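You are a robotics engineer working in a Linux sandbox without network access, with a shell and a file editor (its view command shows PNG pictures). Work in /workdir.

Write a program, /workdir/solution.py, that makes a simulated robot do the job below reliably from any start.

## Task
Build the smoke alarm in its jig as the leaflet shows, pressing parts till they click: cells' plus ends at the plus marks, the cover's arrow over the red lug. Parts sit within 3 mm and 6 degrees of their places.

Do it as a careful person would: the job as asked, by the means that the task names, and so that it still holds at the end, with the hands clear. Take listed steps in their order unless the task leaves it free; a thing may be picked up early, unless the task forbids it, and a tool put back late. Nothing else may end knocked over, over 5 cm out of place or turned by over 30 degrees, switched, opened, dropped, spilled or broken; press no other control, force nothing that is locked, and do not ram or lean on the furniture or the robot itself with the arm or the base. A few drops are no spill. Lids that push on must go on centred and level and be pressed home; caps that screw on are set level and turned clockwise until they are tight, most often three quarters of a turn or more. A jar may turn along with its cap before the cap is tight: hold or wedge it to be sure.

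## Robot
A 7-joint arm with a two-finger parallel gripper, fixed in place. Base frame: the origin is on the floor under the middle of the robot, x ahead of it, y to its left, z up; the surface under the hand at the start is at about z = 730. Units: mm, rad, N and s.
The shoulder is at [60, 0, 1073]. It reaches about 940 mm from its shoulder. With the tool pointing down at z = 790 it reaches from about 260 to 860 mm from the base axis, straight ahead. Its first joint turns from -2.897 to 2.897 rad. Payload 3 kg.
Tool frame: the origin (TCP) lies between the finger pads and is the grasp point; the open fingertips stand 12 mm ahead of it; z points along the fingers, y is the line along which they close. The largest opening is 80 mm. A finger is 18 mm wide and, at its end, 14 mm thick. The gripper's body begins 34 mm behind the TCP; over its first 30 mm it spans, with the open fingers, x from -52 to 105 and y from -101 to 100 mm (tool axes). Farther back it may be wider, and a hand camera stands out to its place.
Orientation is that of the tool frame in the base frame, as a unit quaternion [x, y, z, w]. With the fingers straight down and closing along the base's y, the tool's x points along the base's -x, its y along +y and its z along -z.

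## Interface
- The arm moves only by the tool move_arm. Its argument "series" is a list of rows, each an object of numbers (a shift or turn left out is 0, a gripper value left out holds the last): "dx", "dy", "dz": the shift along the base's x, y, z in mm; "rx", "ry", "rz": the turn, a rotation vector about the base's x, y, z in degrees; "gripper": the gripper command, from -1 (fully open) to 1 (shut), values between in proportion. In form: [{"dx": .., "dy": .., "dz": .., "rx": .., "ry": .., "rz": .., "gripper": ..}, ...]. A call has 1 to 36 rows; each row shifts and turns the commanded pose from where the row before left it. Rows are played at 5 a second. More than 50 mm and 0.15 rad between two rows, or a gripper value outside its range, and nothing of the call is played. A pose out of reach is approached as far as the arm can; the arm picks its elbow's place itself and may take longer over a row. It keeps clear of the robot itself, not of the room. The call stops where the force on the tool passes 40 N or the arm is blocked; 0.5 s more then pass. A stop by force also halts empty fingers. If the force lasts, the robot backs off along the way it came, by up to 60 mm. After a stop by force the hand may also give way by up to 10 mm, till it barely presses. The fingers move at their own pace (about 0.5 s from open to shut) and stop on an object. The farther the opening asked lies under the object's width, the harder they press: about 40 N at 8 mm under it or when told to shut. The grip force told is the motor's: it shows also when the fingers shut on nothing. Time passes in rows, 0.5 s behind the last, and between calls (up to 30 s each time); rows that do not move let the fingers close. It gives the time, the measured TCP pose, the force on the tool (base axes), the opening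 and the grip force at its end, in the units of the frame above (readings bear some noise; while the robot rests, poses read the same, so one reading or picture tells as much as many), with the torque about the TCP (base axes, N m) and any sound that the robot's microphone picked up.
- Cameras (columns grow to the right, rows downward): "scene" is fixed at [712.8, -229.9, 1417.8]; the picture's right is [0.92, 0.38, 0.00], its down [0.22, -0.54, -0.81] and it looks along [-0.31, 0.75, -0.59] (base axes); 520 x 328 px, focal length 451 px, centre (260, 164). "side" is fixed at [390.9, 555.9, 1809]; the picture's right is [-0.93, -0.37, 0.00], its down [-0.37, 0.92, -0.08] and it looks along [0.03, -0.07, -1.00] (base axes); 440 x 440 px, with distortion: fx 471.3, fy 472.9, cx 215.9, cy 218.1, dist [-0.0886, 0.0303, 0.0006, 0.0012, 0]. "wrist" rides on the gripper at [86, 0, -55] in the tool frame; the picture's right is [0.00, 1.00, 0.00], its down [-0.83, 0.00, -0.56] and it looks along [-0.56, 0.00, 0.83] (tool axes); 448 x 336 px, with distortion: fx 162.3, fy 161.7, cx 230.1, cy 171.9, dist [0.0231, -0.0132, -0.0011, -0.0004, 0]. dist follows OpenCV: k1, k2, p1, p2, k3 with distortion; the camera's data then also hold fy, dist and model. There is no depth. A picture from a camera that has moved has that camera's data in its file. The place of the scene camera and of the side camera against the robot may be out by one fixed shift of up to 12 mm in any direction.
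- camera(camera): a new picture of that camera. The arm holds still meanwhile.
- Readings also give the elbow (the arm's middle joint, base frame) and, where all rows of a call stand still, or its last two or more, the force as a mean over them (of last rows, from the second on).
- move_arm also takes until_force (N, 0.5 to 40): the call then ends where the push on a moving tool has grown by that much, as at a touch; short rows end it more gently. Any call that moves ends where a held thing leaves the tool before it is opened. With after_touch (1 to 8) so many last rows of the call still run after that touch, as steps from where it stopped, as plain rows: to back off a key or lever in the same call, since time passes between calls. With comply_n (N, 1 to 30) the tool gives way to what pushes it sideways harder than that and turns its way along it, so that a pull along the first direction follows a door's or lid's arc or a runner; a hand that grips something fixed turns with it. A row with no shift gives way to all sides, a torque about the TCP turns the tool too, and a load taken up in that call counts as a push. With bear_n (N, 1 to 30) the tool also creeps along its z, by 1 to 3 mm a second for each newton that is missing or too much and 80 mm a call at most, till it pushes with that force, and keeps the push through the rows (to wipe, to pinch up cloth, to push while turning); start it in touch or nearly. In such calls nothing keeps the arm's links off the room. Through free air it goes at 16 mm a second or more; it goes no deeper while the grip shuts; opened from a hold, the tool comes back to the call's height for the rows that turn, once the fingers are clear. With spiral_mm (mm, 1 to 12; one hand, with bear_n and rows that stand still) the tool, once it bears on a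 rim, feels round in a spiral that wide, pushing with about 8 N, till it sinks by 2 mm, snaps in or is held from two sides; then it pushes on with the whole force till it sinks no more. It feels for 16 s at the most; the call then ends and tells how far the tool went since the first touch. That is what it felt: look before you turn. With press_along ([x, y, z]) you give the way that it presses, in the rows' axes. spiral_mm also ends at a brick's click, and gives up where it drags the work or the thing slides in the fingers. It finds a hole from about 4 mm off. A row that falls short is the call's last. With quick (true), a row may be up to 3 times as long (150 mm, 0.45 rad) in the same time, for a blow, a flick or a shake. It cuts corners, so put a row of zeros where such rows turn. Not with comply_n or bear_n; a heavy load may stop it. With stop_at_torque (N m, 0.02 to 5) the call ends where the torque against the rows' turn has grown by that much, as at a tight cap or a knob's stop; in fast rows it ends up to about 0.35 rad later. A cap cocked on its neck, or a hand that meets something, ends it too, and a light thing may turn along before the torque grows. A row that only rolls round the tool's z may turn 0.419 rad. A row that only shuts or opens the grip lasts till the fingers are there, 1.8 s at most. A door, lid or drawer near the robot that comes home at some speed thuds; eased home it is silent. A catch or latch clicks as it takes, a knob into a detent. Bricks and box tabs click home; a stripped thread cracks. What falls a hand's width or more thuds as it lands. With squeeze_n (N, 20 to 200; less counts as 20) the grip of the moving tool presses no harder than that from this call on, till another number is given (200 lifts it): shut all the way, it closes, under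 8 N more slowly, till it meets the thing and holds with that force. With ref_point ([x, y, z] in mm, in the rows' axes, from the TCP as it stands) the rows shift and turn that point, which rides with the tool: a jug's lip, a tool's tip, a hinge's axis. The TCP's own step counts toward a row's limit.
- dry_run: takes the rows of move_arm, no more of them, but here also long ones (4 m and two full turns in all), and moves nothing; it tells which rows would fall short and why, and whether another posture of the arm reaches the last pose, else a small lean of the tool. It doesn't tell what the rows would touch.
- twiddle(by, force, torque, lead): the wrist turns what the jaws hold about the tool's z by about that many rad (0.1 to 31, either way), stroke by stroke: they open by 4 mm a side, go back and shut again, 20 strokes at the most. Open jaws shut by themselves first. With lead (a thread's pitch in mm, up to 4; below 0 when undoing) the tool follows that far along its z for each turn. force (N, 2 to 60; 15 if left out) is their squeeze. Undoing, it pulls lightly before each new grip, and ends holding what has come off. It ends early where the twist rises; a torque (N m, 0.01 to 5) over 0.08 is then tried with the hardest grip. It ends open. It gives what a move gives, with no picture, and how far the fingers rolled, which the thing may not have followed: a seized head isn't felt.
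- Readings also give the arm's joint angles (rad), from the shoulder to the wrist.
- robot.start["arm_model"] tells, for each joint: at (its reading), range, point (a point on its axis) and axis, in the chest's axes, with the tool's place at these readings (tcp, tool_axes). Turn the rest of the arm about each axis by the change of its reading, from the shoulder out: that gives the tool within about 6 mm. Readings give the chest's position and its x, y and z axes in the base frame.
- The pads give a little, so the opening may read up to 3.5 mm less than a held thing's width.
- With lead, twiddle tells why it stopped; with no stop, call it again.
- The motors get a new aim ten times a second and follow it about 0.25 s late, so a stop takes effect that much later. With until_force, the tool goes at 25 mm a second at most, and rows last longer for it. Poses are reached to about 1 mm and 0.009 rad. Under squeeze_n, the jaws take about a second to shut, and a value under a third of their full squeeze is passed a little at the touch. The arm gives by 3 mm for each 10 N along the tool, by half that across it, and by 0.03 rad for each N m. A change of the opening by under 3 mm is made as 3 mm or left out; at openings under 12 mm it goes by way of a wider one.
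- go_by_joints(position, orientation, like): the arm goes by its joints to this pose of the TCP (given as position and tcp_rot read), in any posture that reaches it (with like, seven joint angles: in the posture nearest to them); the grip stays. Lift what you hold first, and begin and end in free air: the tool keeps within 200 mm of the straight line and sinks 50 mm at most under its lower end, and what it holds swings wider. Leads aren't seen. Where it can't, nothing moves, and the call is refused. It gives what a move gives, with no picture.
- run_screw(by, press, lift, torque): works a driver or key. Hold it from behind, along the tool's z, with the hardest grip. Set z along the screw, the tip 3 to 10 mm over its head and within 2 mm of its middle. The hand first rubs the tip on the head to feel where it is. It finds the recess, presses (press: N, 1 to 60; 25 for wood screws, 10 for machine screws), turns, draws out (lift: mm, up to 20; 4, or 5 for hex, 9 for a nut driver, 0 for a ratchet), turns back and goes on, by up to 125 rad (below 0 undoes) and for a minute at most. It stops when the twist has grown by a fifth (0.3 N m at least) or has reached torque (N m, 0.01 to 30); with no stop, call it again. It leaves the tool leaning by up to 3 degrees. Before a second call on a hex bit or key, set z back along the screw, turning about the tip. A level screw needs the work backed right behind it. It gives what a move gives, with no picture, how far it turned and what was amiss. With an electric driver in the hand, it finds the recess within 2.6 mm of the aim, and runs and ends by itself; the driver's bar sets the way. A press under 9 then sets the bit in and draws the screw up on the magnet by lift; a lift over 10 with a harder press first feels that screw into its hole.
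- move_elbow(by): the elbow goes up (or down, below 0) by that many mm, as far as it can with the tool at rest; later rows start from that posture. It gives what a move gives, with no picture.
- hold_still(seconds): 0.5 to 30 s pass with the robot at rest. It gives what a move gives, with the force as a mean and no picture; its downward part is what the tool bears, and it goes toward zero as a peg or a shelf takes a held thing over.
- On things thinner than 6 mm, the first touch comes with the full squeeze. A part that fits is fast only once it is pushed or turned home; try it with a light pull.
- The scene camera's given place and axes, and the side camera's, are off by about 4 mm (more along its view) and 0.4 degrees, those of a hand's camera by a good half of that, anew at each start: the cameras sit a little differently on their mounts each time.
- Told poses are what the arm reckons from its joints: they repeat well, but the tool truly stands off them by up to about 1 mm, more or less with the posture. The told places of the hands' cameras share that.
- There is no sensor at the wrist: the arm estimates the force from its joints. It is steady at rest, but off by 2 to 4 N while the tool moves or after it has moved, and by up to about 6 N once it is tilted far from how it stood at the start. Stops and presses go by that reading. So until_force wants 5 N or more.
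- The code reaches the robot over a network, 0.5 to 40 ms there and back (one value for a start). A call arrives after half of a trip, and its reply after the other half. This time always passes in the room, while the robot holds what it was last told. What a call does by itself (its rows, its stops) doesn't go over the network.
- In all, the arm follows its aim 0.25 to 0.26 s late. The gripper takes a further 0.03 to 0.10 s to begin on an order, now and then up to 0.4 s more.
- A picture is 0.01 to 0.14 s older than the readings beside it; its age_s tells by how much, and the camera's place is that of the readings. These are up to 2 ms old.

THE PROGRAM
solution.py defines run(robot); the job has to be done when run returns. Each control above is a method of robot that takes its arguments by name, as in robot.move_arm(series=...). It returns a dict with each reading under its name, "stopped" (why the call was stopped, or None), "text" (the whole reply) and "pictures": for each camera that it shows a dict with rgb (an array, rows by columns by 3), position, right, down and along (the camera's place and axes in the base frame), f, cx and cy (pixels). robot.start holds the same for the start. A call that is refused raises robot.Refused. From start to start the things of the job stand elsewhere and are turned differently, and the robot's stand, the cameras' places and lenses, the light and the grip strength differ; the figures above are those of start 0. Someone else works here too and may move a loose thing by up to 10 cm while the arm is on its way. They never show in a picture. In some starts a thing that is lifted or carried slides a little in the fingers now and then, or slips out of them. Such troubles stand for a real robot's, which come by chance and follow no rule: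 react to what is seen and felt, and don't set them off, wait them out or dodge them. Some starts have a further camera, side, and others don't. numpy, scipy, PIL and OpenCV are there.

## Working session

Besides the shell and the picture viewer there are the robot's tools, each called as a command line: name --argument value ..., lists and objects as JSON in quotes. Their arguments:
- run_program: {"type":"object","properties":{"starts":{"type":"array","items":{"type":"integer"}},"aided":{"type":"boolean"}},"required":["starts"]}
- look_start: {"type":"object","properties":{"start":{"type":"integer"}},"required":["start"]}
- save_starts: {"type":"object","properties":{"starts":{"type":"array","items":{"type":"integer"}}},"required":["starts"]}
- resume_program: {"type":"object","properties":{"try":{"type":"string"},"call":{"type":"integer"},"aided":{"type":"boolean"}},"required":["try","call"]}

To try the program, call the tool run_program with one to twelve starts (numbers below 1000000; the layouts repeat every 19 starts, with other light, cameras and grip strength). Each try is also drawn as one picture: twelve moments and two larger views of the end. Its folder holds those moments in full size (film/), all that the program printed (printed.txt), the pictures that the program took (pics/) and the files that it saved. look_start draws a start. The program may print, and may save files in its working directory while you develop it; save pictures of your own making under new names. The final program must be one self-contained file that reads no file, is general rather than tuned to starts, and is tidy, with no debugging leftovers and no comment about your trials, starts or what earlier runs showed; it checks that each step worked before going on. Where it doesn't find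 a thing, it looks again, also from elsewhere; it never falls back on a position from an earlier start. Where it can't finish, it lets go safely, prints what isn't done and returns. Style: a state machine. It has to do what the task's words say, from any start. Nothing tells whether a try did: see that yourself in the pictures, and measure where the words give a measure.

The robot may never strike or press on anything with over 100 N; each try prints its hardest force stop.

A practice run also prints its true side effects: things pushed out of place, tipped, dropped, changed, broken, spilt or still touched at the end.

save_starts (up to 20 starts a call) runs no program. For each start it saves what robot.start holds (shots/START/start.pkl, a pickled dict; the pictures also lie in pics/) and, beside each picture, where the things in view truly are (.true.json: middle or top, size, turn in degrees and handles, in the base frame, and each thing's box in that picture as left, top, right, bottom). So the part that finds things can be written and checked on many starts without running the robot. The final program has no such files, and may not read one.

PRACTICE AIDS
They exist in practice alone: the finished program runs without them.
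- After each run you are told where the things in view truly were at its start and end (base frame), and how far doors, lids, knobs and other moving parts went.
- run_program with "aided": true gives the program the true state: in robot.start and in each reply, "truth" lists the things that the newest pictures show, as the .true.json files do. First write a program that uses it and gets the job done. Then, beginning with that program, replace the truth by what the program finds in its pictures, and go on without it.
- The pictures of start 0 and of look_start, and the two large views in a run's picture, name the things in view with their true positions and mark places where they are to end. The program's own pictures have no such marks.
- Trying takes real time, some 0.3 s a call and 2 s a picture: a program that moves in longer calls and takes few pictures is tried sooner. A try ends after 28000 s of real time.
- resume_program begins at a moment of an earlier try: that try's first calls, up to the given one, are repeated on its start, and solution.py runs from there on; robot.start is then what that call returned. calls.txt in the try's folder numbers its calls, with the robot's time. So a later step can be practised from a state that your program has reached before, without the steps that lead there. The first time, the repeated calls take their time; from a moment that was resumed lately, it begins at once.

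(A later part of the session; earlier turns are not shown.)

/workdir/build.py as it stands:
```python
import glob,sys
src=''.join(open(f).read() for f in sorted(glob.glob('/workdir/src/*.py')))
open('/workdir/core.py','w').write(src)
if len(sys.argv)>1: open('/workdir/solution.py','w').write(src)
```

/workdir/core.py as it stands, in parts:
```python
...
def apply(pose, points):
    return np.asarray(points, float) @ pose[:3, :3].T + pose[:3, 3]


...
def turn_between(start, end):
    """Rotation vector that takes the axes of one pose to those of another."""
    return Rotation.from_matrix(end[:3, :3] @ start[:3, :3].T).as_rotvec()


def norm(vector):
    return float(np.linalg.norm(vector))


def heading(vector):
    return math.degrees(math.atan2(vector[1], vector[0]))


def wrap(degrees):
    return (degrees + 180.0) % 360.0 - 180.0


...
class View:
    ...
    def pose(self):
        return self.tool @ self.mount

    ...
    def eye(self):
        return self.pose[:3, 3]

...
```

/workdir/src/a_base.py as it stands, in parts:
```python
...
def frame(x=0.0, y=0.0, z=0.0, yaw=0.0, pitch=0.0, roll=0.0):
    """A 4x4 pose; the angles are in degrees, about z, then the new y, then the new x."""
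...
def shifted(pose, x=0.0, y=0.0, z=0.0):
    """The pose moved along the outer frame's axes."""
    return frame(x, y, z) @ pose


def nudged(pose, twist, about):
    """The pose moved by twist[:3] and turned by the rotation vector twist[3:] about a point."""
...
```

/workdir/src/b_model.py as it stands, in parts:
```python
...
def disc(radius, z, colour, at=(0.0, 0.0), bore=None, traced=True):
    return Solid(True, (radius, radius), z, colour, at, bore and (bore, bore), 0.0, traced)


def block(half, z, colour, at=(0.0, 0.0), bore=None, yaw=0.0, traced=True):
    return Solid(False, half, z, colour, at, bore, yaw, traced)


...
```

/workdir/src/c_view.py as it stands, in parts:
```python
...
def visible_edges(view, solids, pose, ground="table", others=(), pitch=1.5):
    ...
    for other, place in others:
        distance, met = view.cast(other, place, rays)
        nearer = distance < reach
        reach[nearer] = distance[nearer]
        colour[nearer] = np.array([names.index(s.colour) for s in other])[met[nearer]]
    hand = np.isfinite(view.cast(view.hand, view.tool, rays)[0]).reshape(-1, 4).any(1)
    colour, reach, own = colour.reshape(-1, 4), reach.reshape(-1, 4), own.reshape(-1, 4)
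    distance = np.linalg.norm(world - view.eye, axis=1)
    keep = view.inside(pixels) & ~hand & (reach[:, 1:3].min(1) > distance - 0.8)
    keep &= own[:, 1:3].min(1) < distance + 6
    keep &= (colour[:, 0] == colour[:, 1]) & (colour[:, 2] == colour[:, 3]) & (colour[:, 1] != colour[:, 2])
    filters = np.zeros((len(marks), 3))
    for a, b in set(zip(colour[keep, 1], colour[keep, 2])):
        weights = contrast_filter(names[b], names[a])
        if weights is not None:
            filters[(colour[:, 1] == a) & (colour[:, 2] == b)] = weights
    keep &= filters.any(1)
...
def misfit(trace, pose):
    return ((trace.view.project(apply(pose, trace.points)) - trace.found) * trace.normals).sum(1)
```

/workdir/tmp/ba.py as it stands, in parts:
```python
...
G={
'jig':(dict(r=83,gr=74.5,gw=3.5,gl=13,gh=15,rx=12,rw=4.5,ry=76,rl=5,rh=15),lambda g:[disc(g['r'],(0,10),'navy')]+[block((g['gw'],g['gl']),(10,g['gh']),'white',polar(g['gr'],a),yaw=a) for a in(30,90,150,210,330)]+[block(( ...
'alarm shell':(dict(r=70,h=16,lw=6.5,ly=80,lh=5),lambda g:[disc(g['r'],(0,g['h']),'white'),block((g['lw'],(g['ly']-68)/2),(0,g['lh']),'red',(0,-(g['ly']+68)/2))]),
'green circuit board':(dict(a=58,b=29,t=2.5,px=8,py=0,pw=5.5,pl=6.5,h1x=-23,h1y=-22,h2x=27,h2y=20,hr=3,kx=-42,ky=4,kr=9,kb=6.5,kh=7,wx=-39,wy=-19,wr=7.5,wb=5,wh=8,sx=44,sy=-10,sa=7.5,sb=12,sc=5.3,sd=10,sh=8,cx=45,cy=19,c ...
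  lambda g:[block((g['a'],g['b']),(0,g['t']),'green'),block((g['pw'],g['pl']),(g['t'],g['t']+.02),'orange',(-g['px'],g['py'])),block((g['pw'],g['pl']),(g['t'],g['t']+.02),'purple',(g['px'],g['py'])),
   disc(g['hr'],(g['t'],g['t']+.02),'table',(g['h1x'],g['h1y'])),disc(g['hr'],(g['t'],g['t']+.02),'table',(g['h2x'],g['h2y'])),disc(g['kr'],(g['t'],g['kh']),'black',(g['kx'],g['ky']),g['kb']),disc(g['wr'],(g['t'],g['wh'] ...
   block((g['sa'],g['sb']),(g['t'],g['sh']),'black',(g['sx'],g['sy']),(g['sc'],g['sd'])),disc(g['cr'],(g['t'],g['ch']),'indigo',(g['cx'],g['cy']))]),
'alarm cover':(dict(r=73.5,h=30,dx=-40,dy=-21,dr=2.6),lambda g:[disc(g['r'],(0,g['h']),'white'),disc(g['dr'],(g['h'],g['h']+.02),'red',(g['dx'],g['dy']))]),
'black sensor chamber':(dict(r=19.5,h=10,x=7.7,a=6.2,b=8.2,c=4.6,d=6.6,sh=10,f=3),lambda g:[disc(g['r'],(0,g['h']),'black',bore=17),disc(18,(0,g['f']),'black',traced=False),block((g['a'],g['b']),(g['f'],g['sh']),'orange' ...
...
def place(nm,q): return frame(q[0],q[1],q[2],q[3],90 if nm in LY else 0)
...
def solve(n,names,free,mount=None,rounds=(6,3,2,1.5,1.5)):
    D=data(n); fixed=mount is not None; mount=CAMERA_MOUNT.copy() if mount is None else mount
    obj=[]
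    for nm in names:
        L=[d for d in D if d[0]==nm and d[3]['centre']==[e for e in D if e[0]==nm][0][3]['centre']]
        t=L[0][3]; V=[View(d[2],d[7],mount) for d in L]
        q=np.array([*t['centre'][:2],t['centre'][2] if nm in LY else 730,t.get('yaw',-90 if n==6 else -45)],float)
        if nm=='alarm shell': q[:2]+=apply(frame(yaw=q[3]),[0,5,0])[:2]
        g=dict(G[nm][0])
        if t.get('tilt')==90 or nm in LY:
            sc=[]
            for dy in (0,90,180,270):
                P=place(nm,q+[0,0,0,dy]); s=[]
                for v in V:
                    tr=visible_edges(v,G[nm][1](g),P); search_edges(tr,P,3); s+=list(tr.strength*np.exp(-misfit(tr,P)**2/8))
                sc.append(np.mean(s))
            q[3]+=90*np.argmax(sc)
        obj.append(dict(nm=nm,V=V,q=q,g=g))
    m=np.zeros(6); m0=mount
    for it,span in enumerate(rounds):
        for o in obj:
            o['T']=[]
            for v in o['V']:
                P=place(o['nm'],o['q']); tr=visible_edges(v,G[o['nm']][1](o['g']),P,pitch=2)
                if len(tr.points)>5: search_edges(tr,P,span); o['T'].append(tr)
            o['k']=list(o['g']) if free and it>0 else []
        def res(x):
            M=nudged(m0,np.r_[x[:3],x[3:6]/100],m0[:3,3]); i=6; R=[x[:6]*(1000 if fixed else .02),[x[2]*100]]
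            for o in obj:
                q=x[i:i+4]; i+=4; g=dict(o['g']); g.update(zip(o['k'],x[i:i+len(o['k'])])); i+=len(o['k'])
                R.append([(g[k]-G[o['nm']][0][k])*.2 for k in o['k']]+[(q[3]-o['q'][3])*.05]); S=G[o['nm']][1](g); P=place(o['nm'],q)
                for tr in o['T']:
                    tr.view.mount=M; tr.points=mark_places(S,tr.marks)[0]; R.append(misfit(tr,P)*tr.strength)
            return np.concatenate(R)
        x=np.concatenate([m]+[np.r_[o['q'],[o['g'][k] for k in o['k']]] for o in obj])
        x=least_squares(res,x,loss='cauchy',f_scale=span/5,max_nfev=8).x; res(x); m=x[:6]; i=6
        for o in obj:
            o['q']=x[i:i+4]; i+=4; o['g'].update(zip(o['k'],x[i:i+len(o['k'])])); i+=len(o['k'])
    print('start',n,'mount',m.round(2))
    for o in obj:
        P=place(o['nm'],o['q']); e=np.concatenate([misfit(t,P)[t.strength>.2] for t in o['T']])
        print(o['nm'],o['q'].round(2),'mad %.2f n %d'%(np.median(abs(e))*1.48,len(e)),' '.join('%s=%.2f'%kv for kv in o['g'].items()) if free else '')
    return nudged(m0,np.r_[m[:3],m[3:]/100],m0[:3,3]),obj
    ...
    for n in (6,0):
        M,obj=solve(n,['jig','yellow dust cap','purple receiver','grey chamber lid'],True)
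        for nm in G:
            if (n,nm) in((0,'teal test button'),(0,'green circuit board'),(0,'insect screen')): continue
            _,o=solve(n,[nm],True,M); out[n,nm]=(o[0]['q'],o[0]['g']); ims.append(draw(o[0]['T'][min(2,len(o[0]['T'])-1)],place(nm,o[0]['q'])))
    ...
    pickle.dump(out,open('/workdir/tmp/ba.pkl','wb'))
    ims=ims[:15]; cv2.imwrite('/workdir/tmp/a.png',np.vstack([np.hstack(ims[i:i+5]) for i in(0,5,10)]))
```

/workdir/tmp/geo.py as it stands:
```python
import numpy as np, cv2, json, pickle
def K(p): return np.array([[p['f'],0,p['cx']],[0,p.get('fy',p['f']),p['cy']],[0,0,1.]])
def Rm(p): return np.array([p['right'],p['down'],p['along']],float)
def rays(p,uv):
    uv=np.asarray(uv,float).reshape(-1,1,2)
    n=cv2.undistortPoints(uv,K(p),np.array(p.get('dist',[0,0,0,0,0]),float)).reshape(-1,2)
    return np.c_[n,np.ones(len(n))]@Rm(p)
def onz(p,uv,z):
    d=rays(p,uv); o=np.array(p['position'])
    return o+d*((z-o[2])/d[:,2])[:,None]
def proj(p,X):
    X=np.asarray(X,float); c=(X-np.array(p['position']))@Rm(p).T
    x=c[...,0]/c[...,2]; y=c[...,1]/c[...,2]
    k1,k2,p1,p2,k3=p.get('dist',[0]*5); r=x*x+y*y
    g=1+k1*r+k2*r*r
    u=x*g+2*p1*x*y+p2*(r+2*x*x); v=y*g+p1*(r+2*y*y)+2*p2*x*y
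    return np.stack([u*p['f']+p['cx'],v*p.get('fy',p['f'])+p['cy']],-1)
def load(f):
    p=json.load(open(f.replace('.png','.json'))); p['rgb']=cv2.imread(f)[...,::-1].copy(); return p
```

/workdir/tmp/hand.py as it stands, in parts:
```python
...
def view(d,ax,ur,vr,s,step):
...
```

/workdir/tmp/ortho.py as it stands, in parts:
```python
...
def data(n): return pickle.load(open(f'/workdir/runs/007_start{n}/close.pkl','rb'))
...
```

View /workdir/tmp/a.png

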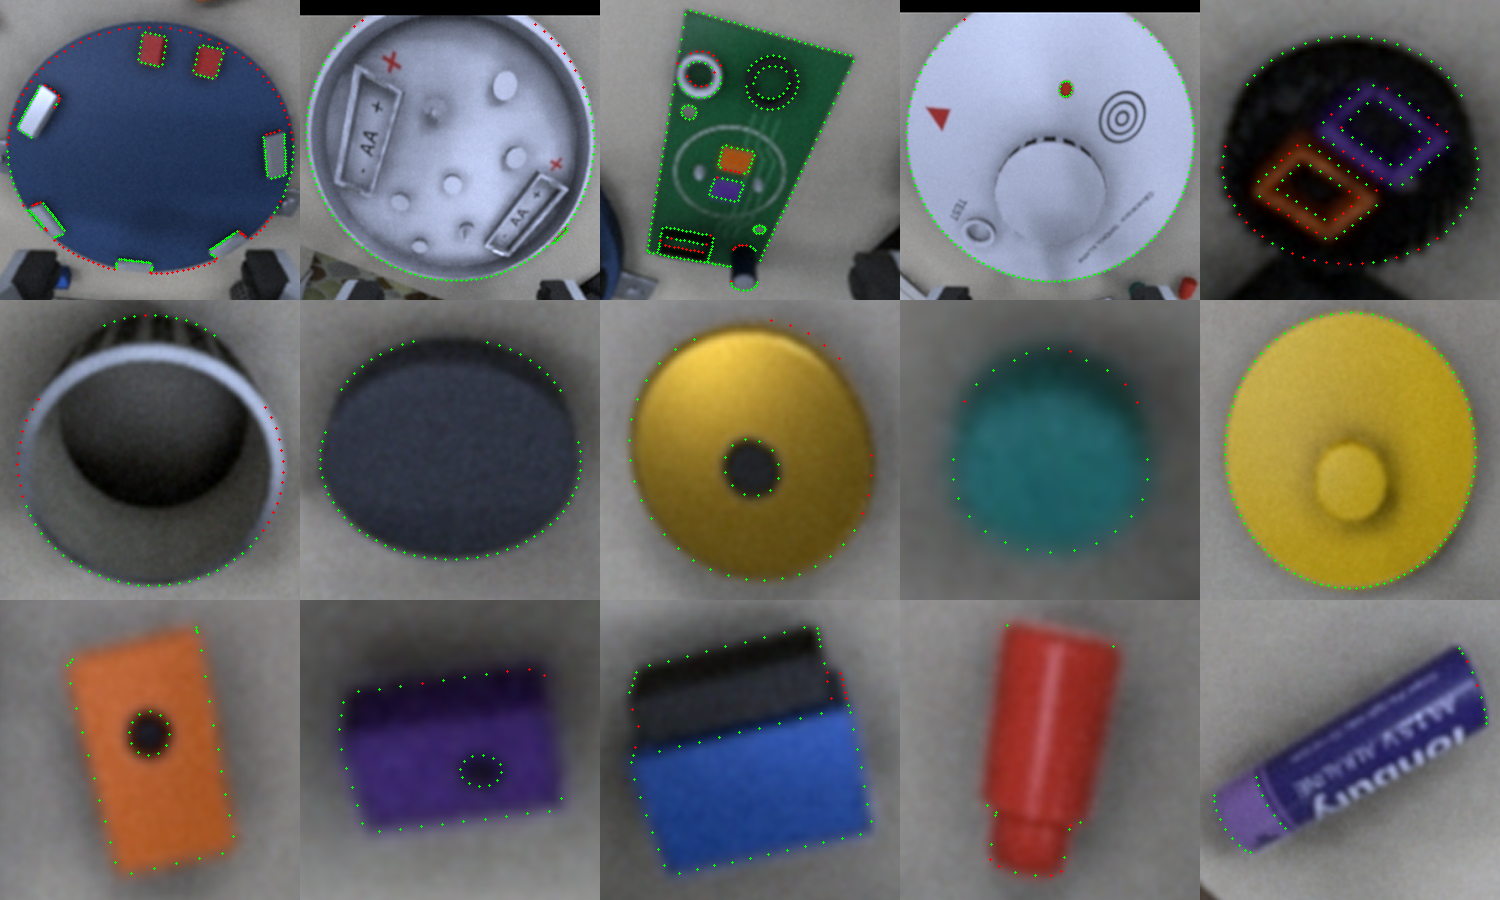

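```bash
cd /workdir; python3 - <<'E'
import re
s=open('src/c_view.py').read()
s=s.replace("(reach[:, 1:3].min(1) > distance - 0.8)","(reach[:, 1:3].min(1) > distance - np.where(marks[:, 7] > 0, 3.0, 0.8))")
open('src/c_view.py','w').write(s)
s=open('tmp/ba.py').read()
s=s.replace(",[x[2]*100]]","]").replace("+[(q[3]-o['q'][3])*.05]); S=","+[(q[3]-o['q'][3])*.05]); q=q.copy(); q[2]=q[2] if o['nm'] in LY else 730; S=")
s=s.replace("o['q']=x[i:i+4]; i+=4;","o['q']=x[i:i+4].copy(); o['q'][2]=o['q'][2] if o['nm'] in LY else 730; i+=4;")
s=s.replace("dict(r=83,gr=74.5,gw=3.5,gl=13,gh=15,rx=12,rw=4.5,ry=76,rl=5,rh=15)","dict(r=88,gr=76.5,gw=3.7,gl=14,gh=16,rx=13,rw=5,ry=76.5,rl=5.5,rh=16)")
s=s.replace("if nm=='alarm shell':","if nm=='jig': q[:2]=(540,11) if n==6 else (444,529)\n        if nm=='alarm shell':")
s=s.replace("(dict(r=73.5,h=30,","(dict(r=73,h=27,")
s=s.replace("LY=(","""def top(s): return s
G['shell in']=(dict(r=69.5,b=67.3,h=15.5,bx=26,by=21,br=4.8,bh=7,ex=49,y=44,a=28,c=9.5,w=1.8,yh=11),lambda g:[disc(g['r'],(g['h'],g['h']+.02),'table',bore=g['b'])]+[disc(g['br'],(g['bh'],g['bh']+.02),'table',p) for p in((0,0),(g['ex'],0),(-g['ex'],0),(-g['bx'],g['by']),(g['bx'],-g['by']))]+[block((g['a'],g['c']),(g['yh'],g['yh']+.02),'table',(0,s*g['y']),(g['a']-g['w'],g['c']-g['w'])) for s in(-1,1)])
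G['cover in']=(dict(r=26,h=43.5,x=40,y=-20,o=9,b=5.7,rh=33),lambda g:[disc(g['r'],(g['h'],g['h']+.02),'table'),disc(g['o'],(g['rh'],g['rh']+.02),'table',(g['x'],g['y']),g['b'])])
G['screen in']=(dict(r=22.2,b=20.2,h=27),lambda g:[disc(g['r'],(g['h'],g['h']+.02),'table',bore=g['b'])])
AL={'shell in':'alarm shell','cover in':'alarm cover','screen in':'insect screen'}
LY=(""")
s=s.replace("L=[d for d in D if d[0]==nm and d[3]['centre']==[e for e in D if e[0]==nm][0][3]['centre']]","n0=AL.get(nm,nm); L=[d for d in D if d[0]==n0 and d[3]['centre']==[e for e in D if e[0]==n0][0][3]['centre']]")
s=s.replace("g=dict(G[nm][0])\n","g=dict(G[nm][0])\n        if nm in AL: q=out[n,n0][0].copy()\n")
s=s.replace("P,pitch=2)","P,'mesh' if o['nm'] in AL else 'table',pitch=2)").replace("q=q.copy(); q[2]","q=(o['q'] if o['nm'] in AL else q).copy(); q[2]")
s=s.replace("(0,'insect screen'))","(0,'insect screen'),(0,'screen in'))").replace("ims=ims[:15]; cv2.imwrite('/workdir/tmp/a.png',np.vstack([np.hstack(ims[i:i+5]) for i in(0,5,10)]))","cv2.imwrite('/workdir/tmp/a.png',np.hstack(ims[13:18]))")
s=s.replace("['jig','yellow dust cap','purple receiver','grey chamber lid'],True)","['jig','purple receiver','orange emitter']+(['green circuit board'] if n==6 else []),True)")
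s=s.replace("print('start',n,'mount',m.round(2))","if not fixed: print('start',n,'mount',m.round(2))")
open('tmp/ba.py','w').write(s)
E
python3 build.py; time python3 tmp/ba.py
```

```text
start 6 mount [-1.54  1.35 -3.02  0.04 -0.2  -0.43]
jig [539.91  10.91 730.   -89.6 ] mad 0.32 n 1940 r=87.69 gr=76.85 gw=3.28 gl=14.08 gh=16.22 rx=13.00 rw=5.04 ry=76.67 rl=5.39 rh=15.75
purple receiver [ 355.92 -152.25  730.    -97.15] mad 0.42 n 207 a=9.17 b=5.68 h=8.33 l=2.87 lr=1.93
orange emitter [433.5   20.36 730.   110.9 ] mad 0.38 n 218 a=9.23 b=5.63 h=8.38 l=2.92 lr=2.07
green circuit board [445.75 120.88 730.    12.8 ] mad 0.34 n 2240 a=57.96 b=28.82 t=1.75 px=8.12 py=0.59 pw=5.53 pl=6.58 h1x=-24.18 h1y=-22.00 h2x=28.10 h2y=23.05 hr=2.81 kx=-43.16 ky=4.05 kr=8.93 kb=6.46 kh=5.54 wx=-40.19 wy=-20.47 wr=7.10 wb=5.18 wh=7.57 sx=44.84 sy=-10.97 sa=7.07 sb=12.32 sc=5.79 sd=10.61 sh=6.81 cx=46.13 cy=19.08 cr=6.28 ch=18.84
jig [539.9   10.91 730.   -89.61] mad 0.31 n 1959 r=87.69 gr=76.89 gw=3.26 gl=14.12 gh=16.17 rx=13.01 rw=5.04 ry=76.66 rl=5.39 rh=15.74
alarm shell [594.42 279.07 730.   -85.02] mad 0.53 n 766 r=68.94 h=15.32 lw=6.56 ly=79.64 lh=5.07
green circuit board [445.75 120.87 730.    12.79] mad 0.34 n 2250 a=57.97 b=28.84 t=1.68 px=8.12 py=0.59 pw=5.53 pl=6.58 h1x=-24.17 h1y=-21.99 h2x=27.75 h2y=21.85 hr=2.81 kx=-43.16 ky=4.03 kr=8.89 kb=6.50 kh=5.62 wx=-40.19 wy=-20.47 wr=7.10 wb=5.21 wh=7.60 sx=44.85 sy=-10.97 sa=7.06 sb=12.32 sc=5.80 sd=10.62 sh=6.82 cx=46.13 cy=19.09 cr=6.28 ch=18.84
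alarm cover [ 539.22 -231.95  730.     33.62] mad 0.40 n 849 r=72.15 h=27.54 dx=-39.94 dy=-20.94 dr=2.60
black sensor chamber [398.31 199.65 730.   178.89] mad 0.50 n 1006 r=19.53 h=9.38 x=7.99 a=6.39 b=8.41 c=4.23 d=6.27 sh=7.37 f=6.06
insect screen [649.43 132.26 730.   -16.14] mad 0.40 n 44 r=18.78 h=35.44
grey chamber lid [372.67 -20.77 730.    65.4 ] mad 0.32 n 466 r=22.25 h=11.77 z=4.27 q=19.50
brass horn [342.51 122.39 730.   -12.54] mad 0.54 n 373 r=12.15 h=16.39 z=4.34 q=6.00 d=2.65
teal test button [ 503.81 -104.01  730.   -161.31] mad 0.35 n 195 r=8.04 h=12.00 z=5.95 q=5.19
yellow dust cap [ 375.63 -329.05  730.   -175.2 ] mad 0.43 n 594 r=29.41 h=16.05
orange emitter [433.52  20.34 730.   290.97] mad 0.41 n 297 a=9.26 b=5.65 h=8.25 l=2.47 lr=1.75
purple receiver [ 355.89 -152.23  730.     82.84] mad 0.39 n 294 a=9.18 b=5.71 h=8.22 l=2.49 lr=1.86
blue radio module [654.35 -53.49 736.57 193.61] mad 0.17 n 102 a=6.96 b=11.33 h=19.33 z=6.20 c=4.32 d=9.75
red light pipe [ 463.01  -89.96  736.18 -107.32] mad 0.41 n 233 r=5.61 h=21.40 z=5.98 q=4.08
purple cell [370.65 335.92 737.27  80.65] mad 0.59 n 476 r=6.73 l=24.16 b=15.01Traceback (most recent call last):
  File "/workdir/tmp/ba.py", line 91, in <module>
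    _,o=solve(n,[nm],True,M); out[n,nm]=(o[0]['q'],o[0]['g']); ims.append(draw(o[0]['T'][min(2,len(o[0]['T'])-1)],place(nm,o[0]['q'])))
        ~~~~~^^^^^^^^^^^^^^^
  File "/workdir/tmp/ba.py", line 82, in solve
    P=place(o['nm'],o['q']); e=np.concatenate([misfit(t,P)[t.strength>.2] for t in o['T']])
                               ~~~~~~~~~~~~~~^^^^^^^^^^^^^^^^^^^^^^^^^^^^^^^^^^^^^^^^^^^^^^
ValueError: need at least one array to concatenate

real	0m12.120s
user	0m16.963s
sys	0m0.332s
```

```bash
cd /workdir; python3 - <<'E'
s=open('tmp/ba.py').read()
s=s.replace("+[(q[3]-o['q'][3])*.05]);","+[(q[3]-o['q'][3])*.05]+list((q-o['q'])*.05));")
open('tmp/ba.py','w').write(s)
E
python3 tmp/ba.py | tail -22; cat > tmp/ba2.py <<'E'
from ba import *
for n in (6,0):
    M,obj=solve(n,['jig']+(['green circuit board'] if n==6 else [])+['yellow dust cap'],True)
    for o in obj:
        P=place(o['nm'],o['q'])
        for tr in o['T']:
            f=lambda x: misfit(tr,shifted(P,*x[:2]))*tr.strength
            r=least_squares(f,np.zeros(2),loss='cauchy',f_scale=.3); print('  ',r.x.round(2),'%.2f'%(np.median(abs(r.fun[tr.strength>.3]))*1.48),end='')
        print()
    T=[(tr,place(o['nm'],o['q']),i) for i,o in enumerate(obj) for tr in o['T']]
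    f0,c0,d0=T[0][0].view.focal.copy(),T[0][0].view.centre.copy(),T[0][0].view.dist.copy()
    def res(x):
        R=[]
        for tr,P,i in T:
            v=tr.view; v.mount=nudged(M,np.r_[x[:3],x[3:6]/100],M[:3,3]); v.focal=f0+x[6:8]; v.centre=c0+x[8:10]; v.dist=d0+np.r_[x[10:12]/100,0,0,0]
            R.append(misfit(tr,shifted(P,*x[12+3*i:14+3*i])@frame(yaw=x[14+3*i]))*tr.strength)
        return np.concatenate(R+[x*.05])
    x=np.zeros(12+3*len(obj)); c=np.log1p((res(x)/.3)**2).mean(); r=least_squares(res,x,loss='cauchy',f_scale=.3); print(r.x[:12].round(2),c,np.log1p((r.fun/.3)**2).mean())
E
python3 tmp/ba2.py | cut -c1-220
```

```text
purple cell [370.64 335.92 737.19  80.62] mad 0.60 n 477 r=6.73 l=24.18 b=15.02
shell in [594.42 279.07 730.   -85.04] mad 0.58 n 3454 r=69.13 b=66.83 h=14.85 bx=28.09 by=21.78 br=4.93 bh=7.94 ex=50.16 y=47.05 a=28.32 c=9.96 w=2.34 yh=9.14
cover in [ 539.23 -231.95  730.     33.46] mad 0.68 n 529 r=26.68 h=40.65 x=39.81 y=-21.56 o=9.03 b=5.95 rh=32.95
screen in [646.02 130.84 730.    -3.67] mad 0.16 n 69 r=22.57 b=20.42 h=26.51
start 0 mount [ 1.61 -1.73 -5.98 -0.29  0.03 -0.44]
jig [444.15 529.39 730.   -44.99] mad 0.37 n 1911 r=87.79 gr=76.77 gw=3.49 gl=14.12 gh=15.88 rx=13.09 rw=5.02 ry=76.61 rl=5.45 rh=15.70
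purple receiver [578.09 289.09 730.   243.41] mad 0.33 n 296 a=9.25 b=5.69 h=7.91 l=2.45 lr=1.90
orange emitter [548.24 444.92 730.    48.52] mad 0.34 n 323 a=9.20 b=5.86 h=8.19 l=2.53 lr=1.81
jig [444.15 529.39 730.   -44.99] mad 0.39 n 1907 r=87.79 gr=76.72 gw=3.54 gl=14.12 gh=15.88 rx=13.09 rw=5.02 ry=76.61 rl=5.45 rh=15.70
alarm shell [307.14 735.72 730.   -50.26] mad 0.55 n 798 r=69.43 h=14.71 lw=6.54 ly=79.70 lh=5.27
alarm cover [680.6  363.42 730.    53.11] mad 0.48 n 858 r=72.82 h=26.67 dx=-38.39 dy=-24.26 dr=2.78
black sensor chamber [ 417.04  655.    730.   -131.75] mad 0.36 n 578 r=19.72 h=9.14 x=8.03 a=6.18 b=8.21 c=4.49 d=6.33 sh=7.29 f=5.43
grey chamber lid [306.35 508.05 730.   126.83] mad 0.30 n 482 r=22.33 h=11.75 z=4.33 q=19.50
brass horn [457.25 309.16 730.   161.35] mad 0.52 n 364 r=12.27 h=15.89 z=4.55 q=6.00 d=2.75
yellow dust cap [344.09 430.44 730.   -57.68] mad 0.31 n 610 r=29.58 h=16.16
orange emitter [548.24 444.92 730.    48.53] mad 0.35 n 323 a=9.20 b=5.86 h=8.20 l=2.53 lr=1.81
purple receiver [578.09 289.09 730.   243.42] mad 0.33 n 296 a=9.25 b=5.68 h=7.91 l=2.46 lr=1.90
blue radio module [366.63 330.61 736.98 332.25] mad 0.36 n 368 a=6.24 b=11.32 h=19.42 z=5.38 c=4.70 d=9.79
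red light pipe [ 457.04  420.47  736.41 -144.72] mad 0.45 n 239 r=5.66 h=21.40 z=6.13 q=4.14
purple cell [ 87.33 636.55 737.16 143.31] mad 0.47 n 495 r=6.79 l=24.39 b=15.06
shell in [307.14 735.72 730.   -50.26] mad 0.57 n 2852 r=69.34 b=66.93 h=14.78 bx=27.85 by=21.63 br=4.91 bh=7.93 ex=50.18 y=46.77 a=28.28 c=9.63 w=2.20 yh=9.50
cover in [680.6  363.42 730.    53.11] mad 0.66 n 540 r=26.62 h=40.43 x=41.56 y=-18.79 o=11.20 b=3.98 rh=30.06
start 6 mount [-1.67  1.61 -2.93  0.09 -0.16 -0.15]
jig [539.9   10.89 730.   -89.77] mad 0.31 n 1956 r=87.61 gr=76.82 gw=3.26 gl=14.13 gh=16.14 rx=12.99 rw=5.03 ry=76.56 rl=5.38 rh=15.76
green circuit board [445.76 120.88 730.    12.62] mad 0.34 n 2253 a=57.88 b=28.80 t=1.70 px=8.11 py=0.59 pw=5.52 pl=6.57 h1x=-24.17 h1y=-21.96 h2x=27.68 h2y=21.84 hr=2.80 kx=-43.10 ky=4.02 kr=8.87 kb=6.48 kh=5.64 wx=-40.
yellow dust cap [ 375.7  -329.04  730.   -177.74] mad 0.38 n 596 r=29.39 h=16.00
   [0.08 0.13] 0.20   [ 0.03 -0.06] 0.21   [0.09 0.09] 0.22   [-0.06 -0.13] 0.18   [-0.11  0.1 ] 0.19   [0.05 0.01] 0.19   [-0.09 -0.04] 0.23
   [-0.04 -0.1 ] 0.17   [-0.07  0.05] 0.13   [ 0.11 -0.02] 0.15   [0.09 0.02] 0.16   [-0.57  0.  ] 0.18   [ 0.18 -0.14] 0.19   [ 0.09 -0.  ] 0.21
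   [0.22 0.13] 0.06   [-0.24  0.23] 0.07   [ 0.05 -0.1 ] 0.07   [-0.46 -0.09] 0.20   [0.05 0.15] 0.14   [ 0.06 -0.02] 0.09   [-0.5  -0.53] 0.20
[-0.01 -0.09 -0.08  0.04 -0.38  0.08 -0.31 -0.18 -0.26  0.76  0.46 -0.55] 0.44611097255242826 0.430111455040738
start 0 mount [ 1.41 -1.77 -5.81 -0.32  0.   -0.42]
jig [444.13 529.38 730.   -45.01] mad 0.33 n 1954 r=87.59 gr=76.86 gw=3.12 gl=14.11 gh=16.13 rx=13.06 rw=4.96 ry=76.28 rl=5.43 rh=16.10
yellow dust cap [344.12 430.49 730.   -59.56] mad 0.27 n 605 r=29.39 h=16.52
   [0.04 0.13] 0.18   [ 0.09 -0.14] 0.18   [ 0.15 -0.02] 0.27   [-0.05 -0.  ] 0.18   [-0.15 -0.05] 0.24   [ 0.03 -0.1 ] 0.15   [-0.17  0.55] 0.18
   [0.04 0.37] 0.30   [-0.39  0.31] 0.16   [-0.01 -0.06] 0.10   [-0.04 -0.13] 0.16   [0.05 0.15] 0.13   [ 0.03 -0.  ] 0.14   [ 0.16 -0.15] 0.10
[-0.04 -0.07  0.06  0.08 -0.26  0.11 -0.32 -0.27 -0.33  0.5   0.27 -0.38] 0.5313387517847913 0.520418246269102
```

View /workdir/tmp/a.png

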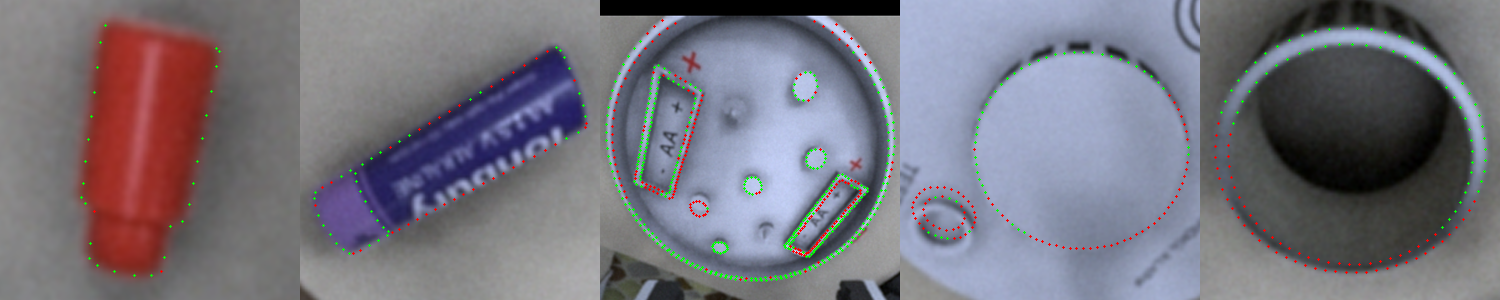

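```bash
cd /workdir
cat > src/d_kin.py <<'E'

# ---------------------------------------------------------------- the arm's geometry

def tool_pose(x, y, z, yaw, lean=0.0):
    """The tool pointing down, its camera looking towards yaw; a positive lean tips its body that way too."""
    return frame(x, y, z, yaw, 180.0 + lean)


def bearing(point):
    """Direction of a point as seen from the shoulder."""
    return heading((point[0] - 60.0, point[1]))


class Kinematics:
    """Forward and inverse kinematics from the arm model that the robot tells."""

    def __init__(self, start):
        model = start["arm_model"]
        chest = np.array(start["chest position"], float)
        self.zero = np.array(model["at"], float)
        self.limits = np.array(model["range"], float)
        self.points = np.array(model["point"], float) + chest
        self.axes = np.array(model["axis"], float)
        self.tool = frame(*(chest + model["tcp"]))
        self.tool[:3, :3] = Rotation.from_matrix(np.array(model["tool_axes"]).T).as_matrix()

    def forward(self, joints):
        """The tool's pose, a point on each joint's axis, and the axes."""
        chain, points, axes = np.eye(4), [], []
        for angle, point, axis in zip(joints - self.zero, self.points, self.axes):
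            points.append(apply(chain, point))
            axes.append(chain[:3, :3] @ axis)
            chain = chain @ nudged(np.eye(4), np.r_[0, 0, 0, axis * angle], point)
        return chain @ self.tool, np.array(points), np.array(axes)

    def solve(self, pose, margin=0.06):
        """Joint angles with the elbow upright, or None where the pose is out of reach."""
        azimuth = bearing(pose[:3, 3])
        roll = wrap(heading(pose[:3, 1]) - 90 - azimuth - 45) + 45
        joints = np.array([math.radians(azimuth), 0.5, 0.0, 2.2, 0.0, 0.5, -math.radians(roll)])
        for _ in range(30):
            tool, points, axes = self.forward(joints)
            error = np.r_[(pose[:3, 3] - tool[:3, 3]) / 300, turn_between(tool, pose)]
            if norm(error) < 2e-3:
                inside = (joints > self.limits[:, 0] + margin) & (joints < self.limits[:, 1] - margin)
                return joints if inside.all() else None
            jacobian = np.vstack([np.cross(axes, tool[:3, 3] - points).T / 300, axes.T])
            jacobian[:, 2] = 0
            step = jacobian.T @ np.linalg.solve(jacobian @ jacobian.T + 1e-3 * np.eye(6), error)
            joints = joints + step * min(1.0, 0.5 / np.abs(step).max())
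        return None

E
python3 build.py; cat > tmp/t2.py <<'E'
import sys; sys.path.insert(0,'/workdir'); sys.path.insert(0,'/workdir/tmp')
from core import *
import pickle,time
from ortho import data
K=Kinematics(pickle.load(open('/workdir/shots/6/start.pkl','rb')))
for d in data(6)[::4]:
    T,_,_=K.forward(np.array(d[6])); q=K.solve(T)
    print(d[4],(T[:3,3]-d[4]).round(1),np.round(d[6],2),None if q is None else q.round(2))
print('vertical: reach by r')
for z in (742,800,900): print(z,[r for r in range(250,950,10) if K.solve(tool_pose(r,0,z,0)) is not None][::1][0],[r for r in range(250,950,10) if K.solve(tool_pose(r,0,z,0)) is not None][-1])
t=time.time()
for lean in (48,-35):
  print('lean',lean)
  for r in (360,400,450,500,550,600,700,780):
    print(r,''.join('#' if K.solve(tool_pose(r,0,748,y,lean)) is not None else '.' for y in range(-130,230,10)))
print(time.time()-t)
E
python3 tmp/t2.py
```

```text
[533.3, -4.6, 811.1] [-0.5 -0.1 -0.3] [ 0.2   0.31 -0.18  2.48  0.17  0.36  1.33] [-0.01  0.31  0.    2.48  0.01  0.36  1.45]
[527.4, 48.6, 811.5] [ 0.2  0.  -0.1] [-0.35  0.33  0.4   2.48 -0.36  0.38 -1.31] [ 0.1   0.3   0.    2.49 -0.01  0.35 -1.57]
[580.4, 279.5, 785.7] [-0.   0.2  0. ] [ 0.32  0.6   0.17  2.04 -0.18  0.52 -2.32] [ 0.49  0.59  0.    2.04  0.01  0.51 -2.45]
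[631.9, 275.5, 785.5] [ 0.1 -0.9 -0.1] [ 0.81  0.73 -0.37  1.85  0.41  0.63  0.23] [ 0.45  0.69  0.    1.87 -0.01  0.59  0.5 ]
[451.0, 123.1, 785.7] [ 0.2 -0.8  0.2] [ 0.12  0.29  0.14  2.66 -0.23  0.19  0.  ] [ 0.3   0.28  0.    2.67 -0.02  0.18 -0.15]
[421.2, 110.7, 786.6] [ 0.6 -0.1  0.5] [-0.51  0.32  0.62  2.7  -0.81  0.26 -2.65] [ 0.3   0.23  0.    2.76  0.    0.15 -3.24]
[406.9, 206.2, 767.9] [-0.3  0.1  0.2] [ 0.28  0.35  0.18  2.66 -0.38  0.16  0.11] [ 0.54  0.34  0.    2.67  0.01  0.14 -0.18]
[361.1, 172.8, 767.7] [-0.4  0.1  0.1] [-0.3   0.37  0.56  2.73 -1.13  0.21 -2.4 ] [ 0.54  0.27  0.    2.84  0.06  0.03 -3.28]
[458.3, 53.4, 768.4] [ 0.4 -0.3 -0.3] [ 0.61  0.37 -0.34  2.64  0.66  0.2  -1.28] [ 0.13  0.33  0.    2.68 -0.01  0.13 -0.78]
[346.5, -177.4, 767.6] [-0.4 -0.4  0.2] [-0.8   0.27  0.1   2.84 -0.55  0.05  1.8 ] [-0.55  0.26  0.    2.87  0.03  0.03  1.38]
[381.6, -92.3, 768.4] [ 0.2 -0.4  0. ] [-1.08  0.35  0.53  2.76 -1.18  0.19 -0.59] [-0.36  0.26  0.    2.87 -0.31  0.02 -1.23]
[334.0, 130.1, 757.2] [ 0.  -0.3 -0. ] [-1.61 -0.45  2.41  2.78  1.51  0.3  -3.27] [ 0.45  0.28  0.    2.95  0.02 -0.08 -2.19]
[420.0, 118.0, 757.2] [-0.1  0.4 -0.1] [-1.51 -0.78  2.13  2.59  1.48  0.65 -0.33] [0.32 0.35 0.   2.73 0.02 0.06 0.66]
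[417.5, -84.1, 768.2] [-0.1  0.2 -0.1] [-0.43  0.3   0.1   2.77 -0.39  0.09 -2.96] [-0.24  0.29  0.    2.78 -0.03  0.07 -3.22]
[474.6, -90.6, 768.0] [-0.3 -0.3 -0.2] [-0.02  0.37 -0.13  2.6   0.28  0.18 -0.38] [-0.21  0.36  0.    2.61  0.01  0.17 -0.18]
[431.7, -60.1, 768.0] [-0.3  0.2 -0.3] [-0.72  0.35  0.38  2.69 -0.82  0.18  1.03] [-0.16  0.3   0.    2.75  0.02  0.09  0.41]
[361.1, -9.6, 809.9] [ 0.3 -0.1  0.2] [-1.45  0.07  1.26  2.99 -0.51  0.14 -2.06] None
[319.7, 375.6, 768.6] [ 0.2 -0.4 -0.2] [ 0.74  0.42  0.17  2.5  -0.29  0.25 -1.3 ] [ 0.97  0.41  0.    2.5  -0.    0.23 -1.51]
[391.8, 318.9, 768.2] [ 0.  -0.6  0.2] [ 1.12  0.44 -0.27  2.48  0.45  0.27  1.09] [0.77 0.41 0.   2.49 0.02 0.24 1.41]
[449.4, 291.1, 768.4] [ 0.6 -0.3  0.3] [ 0.34  0.47  0.24  2.39 -0.35  0.31 -0.55] [ 0.64  0.45  0.    2.4   0.01  0.29 -0.82]
[514.3, -222.7, 807.6] [-1.  -0.3 -0.9] [-0.8   0.4   0.3   2.36 -0.3   0.42 -3.03] [-0.46  0.38  0.    2.37 -0.    0.4  -3.23]
[545.1, -233.2, 807.7] [-0.2 -0.5 -0.1] [-0.16  0.46 -0.26  2.25  0.26  0.47 -0.36] [-0.45  0.44  0.    2.25  0.    0.45 -0.17]
[555.3, -153.6, 791.5] [ 0.4 -0.6  0.6] [-0.3   0.44  0.    2.31 -0.    0.39  0.46] [-0.3   0.44  0.    2.31 -0.    0.39  0.45]
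[494.1, -92.1, 767.6] [ 0.2 -0.2  0.5] [-0.78  0.45  0.44  2.5  -0.71  0.29 -1.9 ] [-0.21  0.39  0.    2.55  0.    0.2  -2.43]
[420.4, -280.9, 792.7] [ 0.2  0.5 -0.4] [-0.89  0.34  0.19  2.52 -0.22  0.29 -1.35] [-0.66  0.33  0.    2.52 -0.    0.28 -1.51]
[359.4, -349.5, 774.1] [0.4 0.3 0.3] [-0.5   0.42 -0.29  2.48  0.43  0.29  1.11] [-0.86  0.39  0.    2.5   0.02  0.26  1.42]
[411.7, 289.5, 785.9] [0.6 0.1 0.4] [ 0.2   0.39  0.4   2.5  -0.51  0.31 -0.46] [ 0.69  0.35  0.    2.52 -0.01  0.26 -0.83]
[530.1, 9.2, 799.0] [ 0.   0.4 -0.1] [-0.35  0.36  0.32  2.47 -0.32  0.35  0.23] [ 0.02  0.34  0.    2.48  0.    0.33 -0.01]
[530.1, 9.2, 799.0] [ 0.   0.4 -0.1] [-0.35  0.36  0.32  2.47 -0.32  0.35  0.23] [ 0.02  0.34  0.    2.48  0.    0.33 -0.01]
vertical: reach by r
742 350 850
800 380 860
900 380 860
lean 48
360 #############################.......
400 ##############################......
450 ##############################......
500 ##############################......
550 ##############################......
600 ##############################......
700 ##########.......#############......
780 ######...............##########.....
lean -35
360 ................####################
400 ................####################
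450 ...............#####################
500 ...............#####################
550 ...............#####################
600 ...............#####################
700 ............#######################.
780 .......###################..........
1.2509093284606934
```

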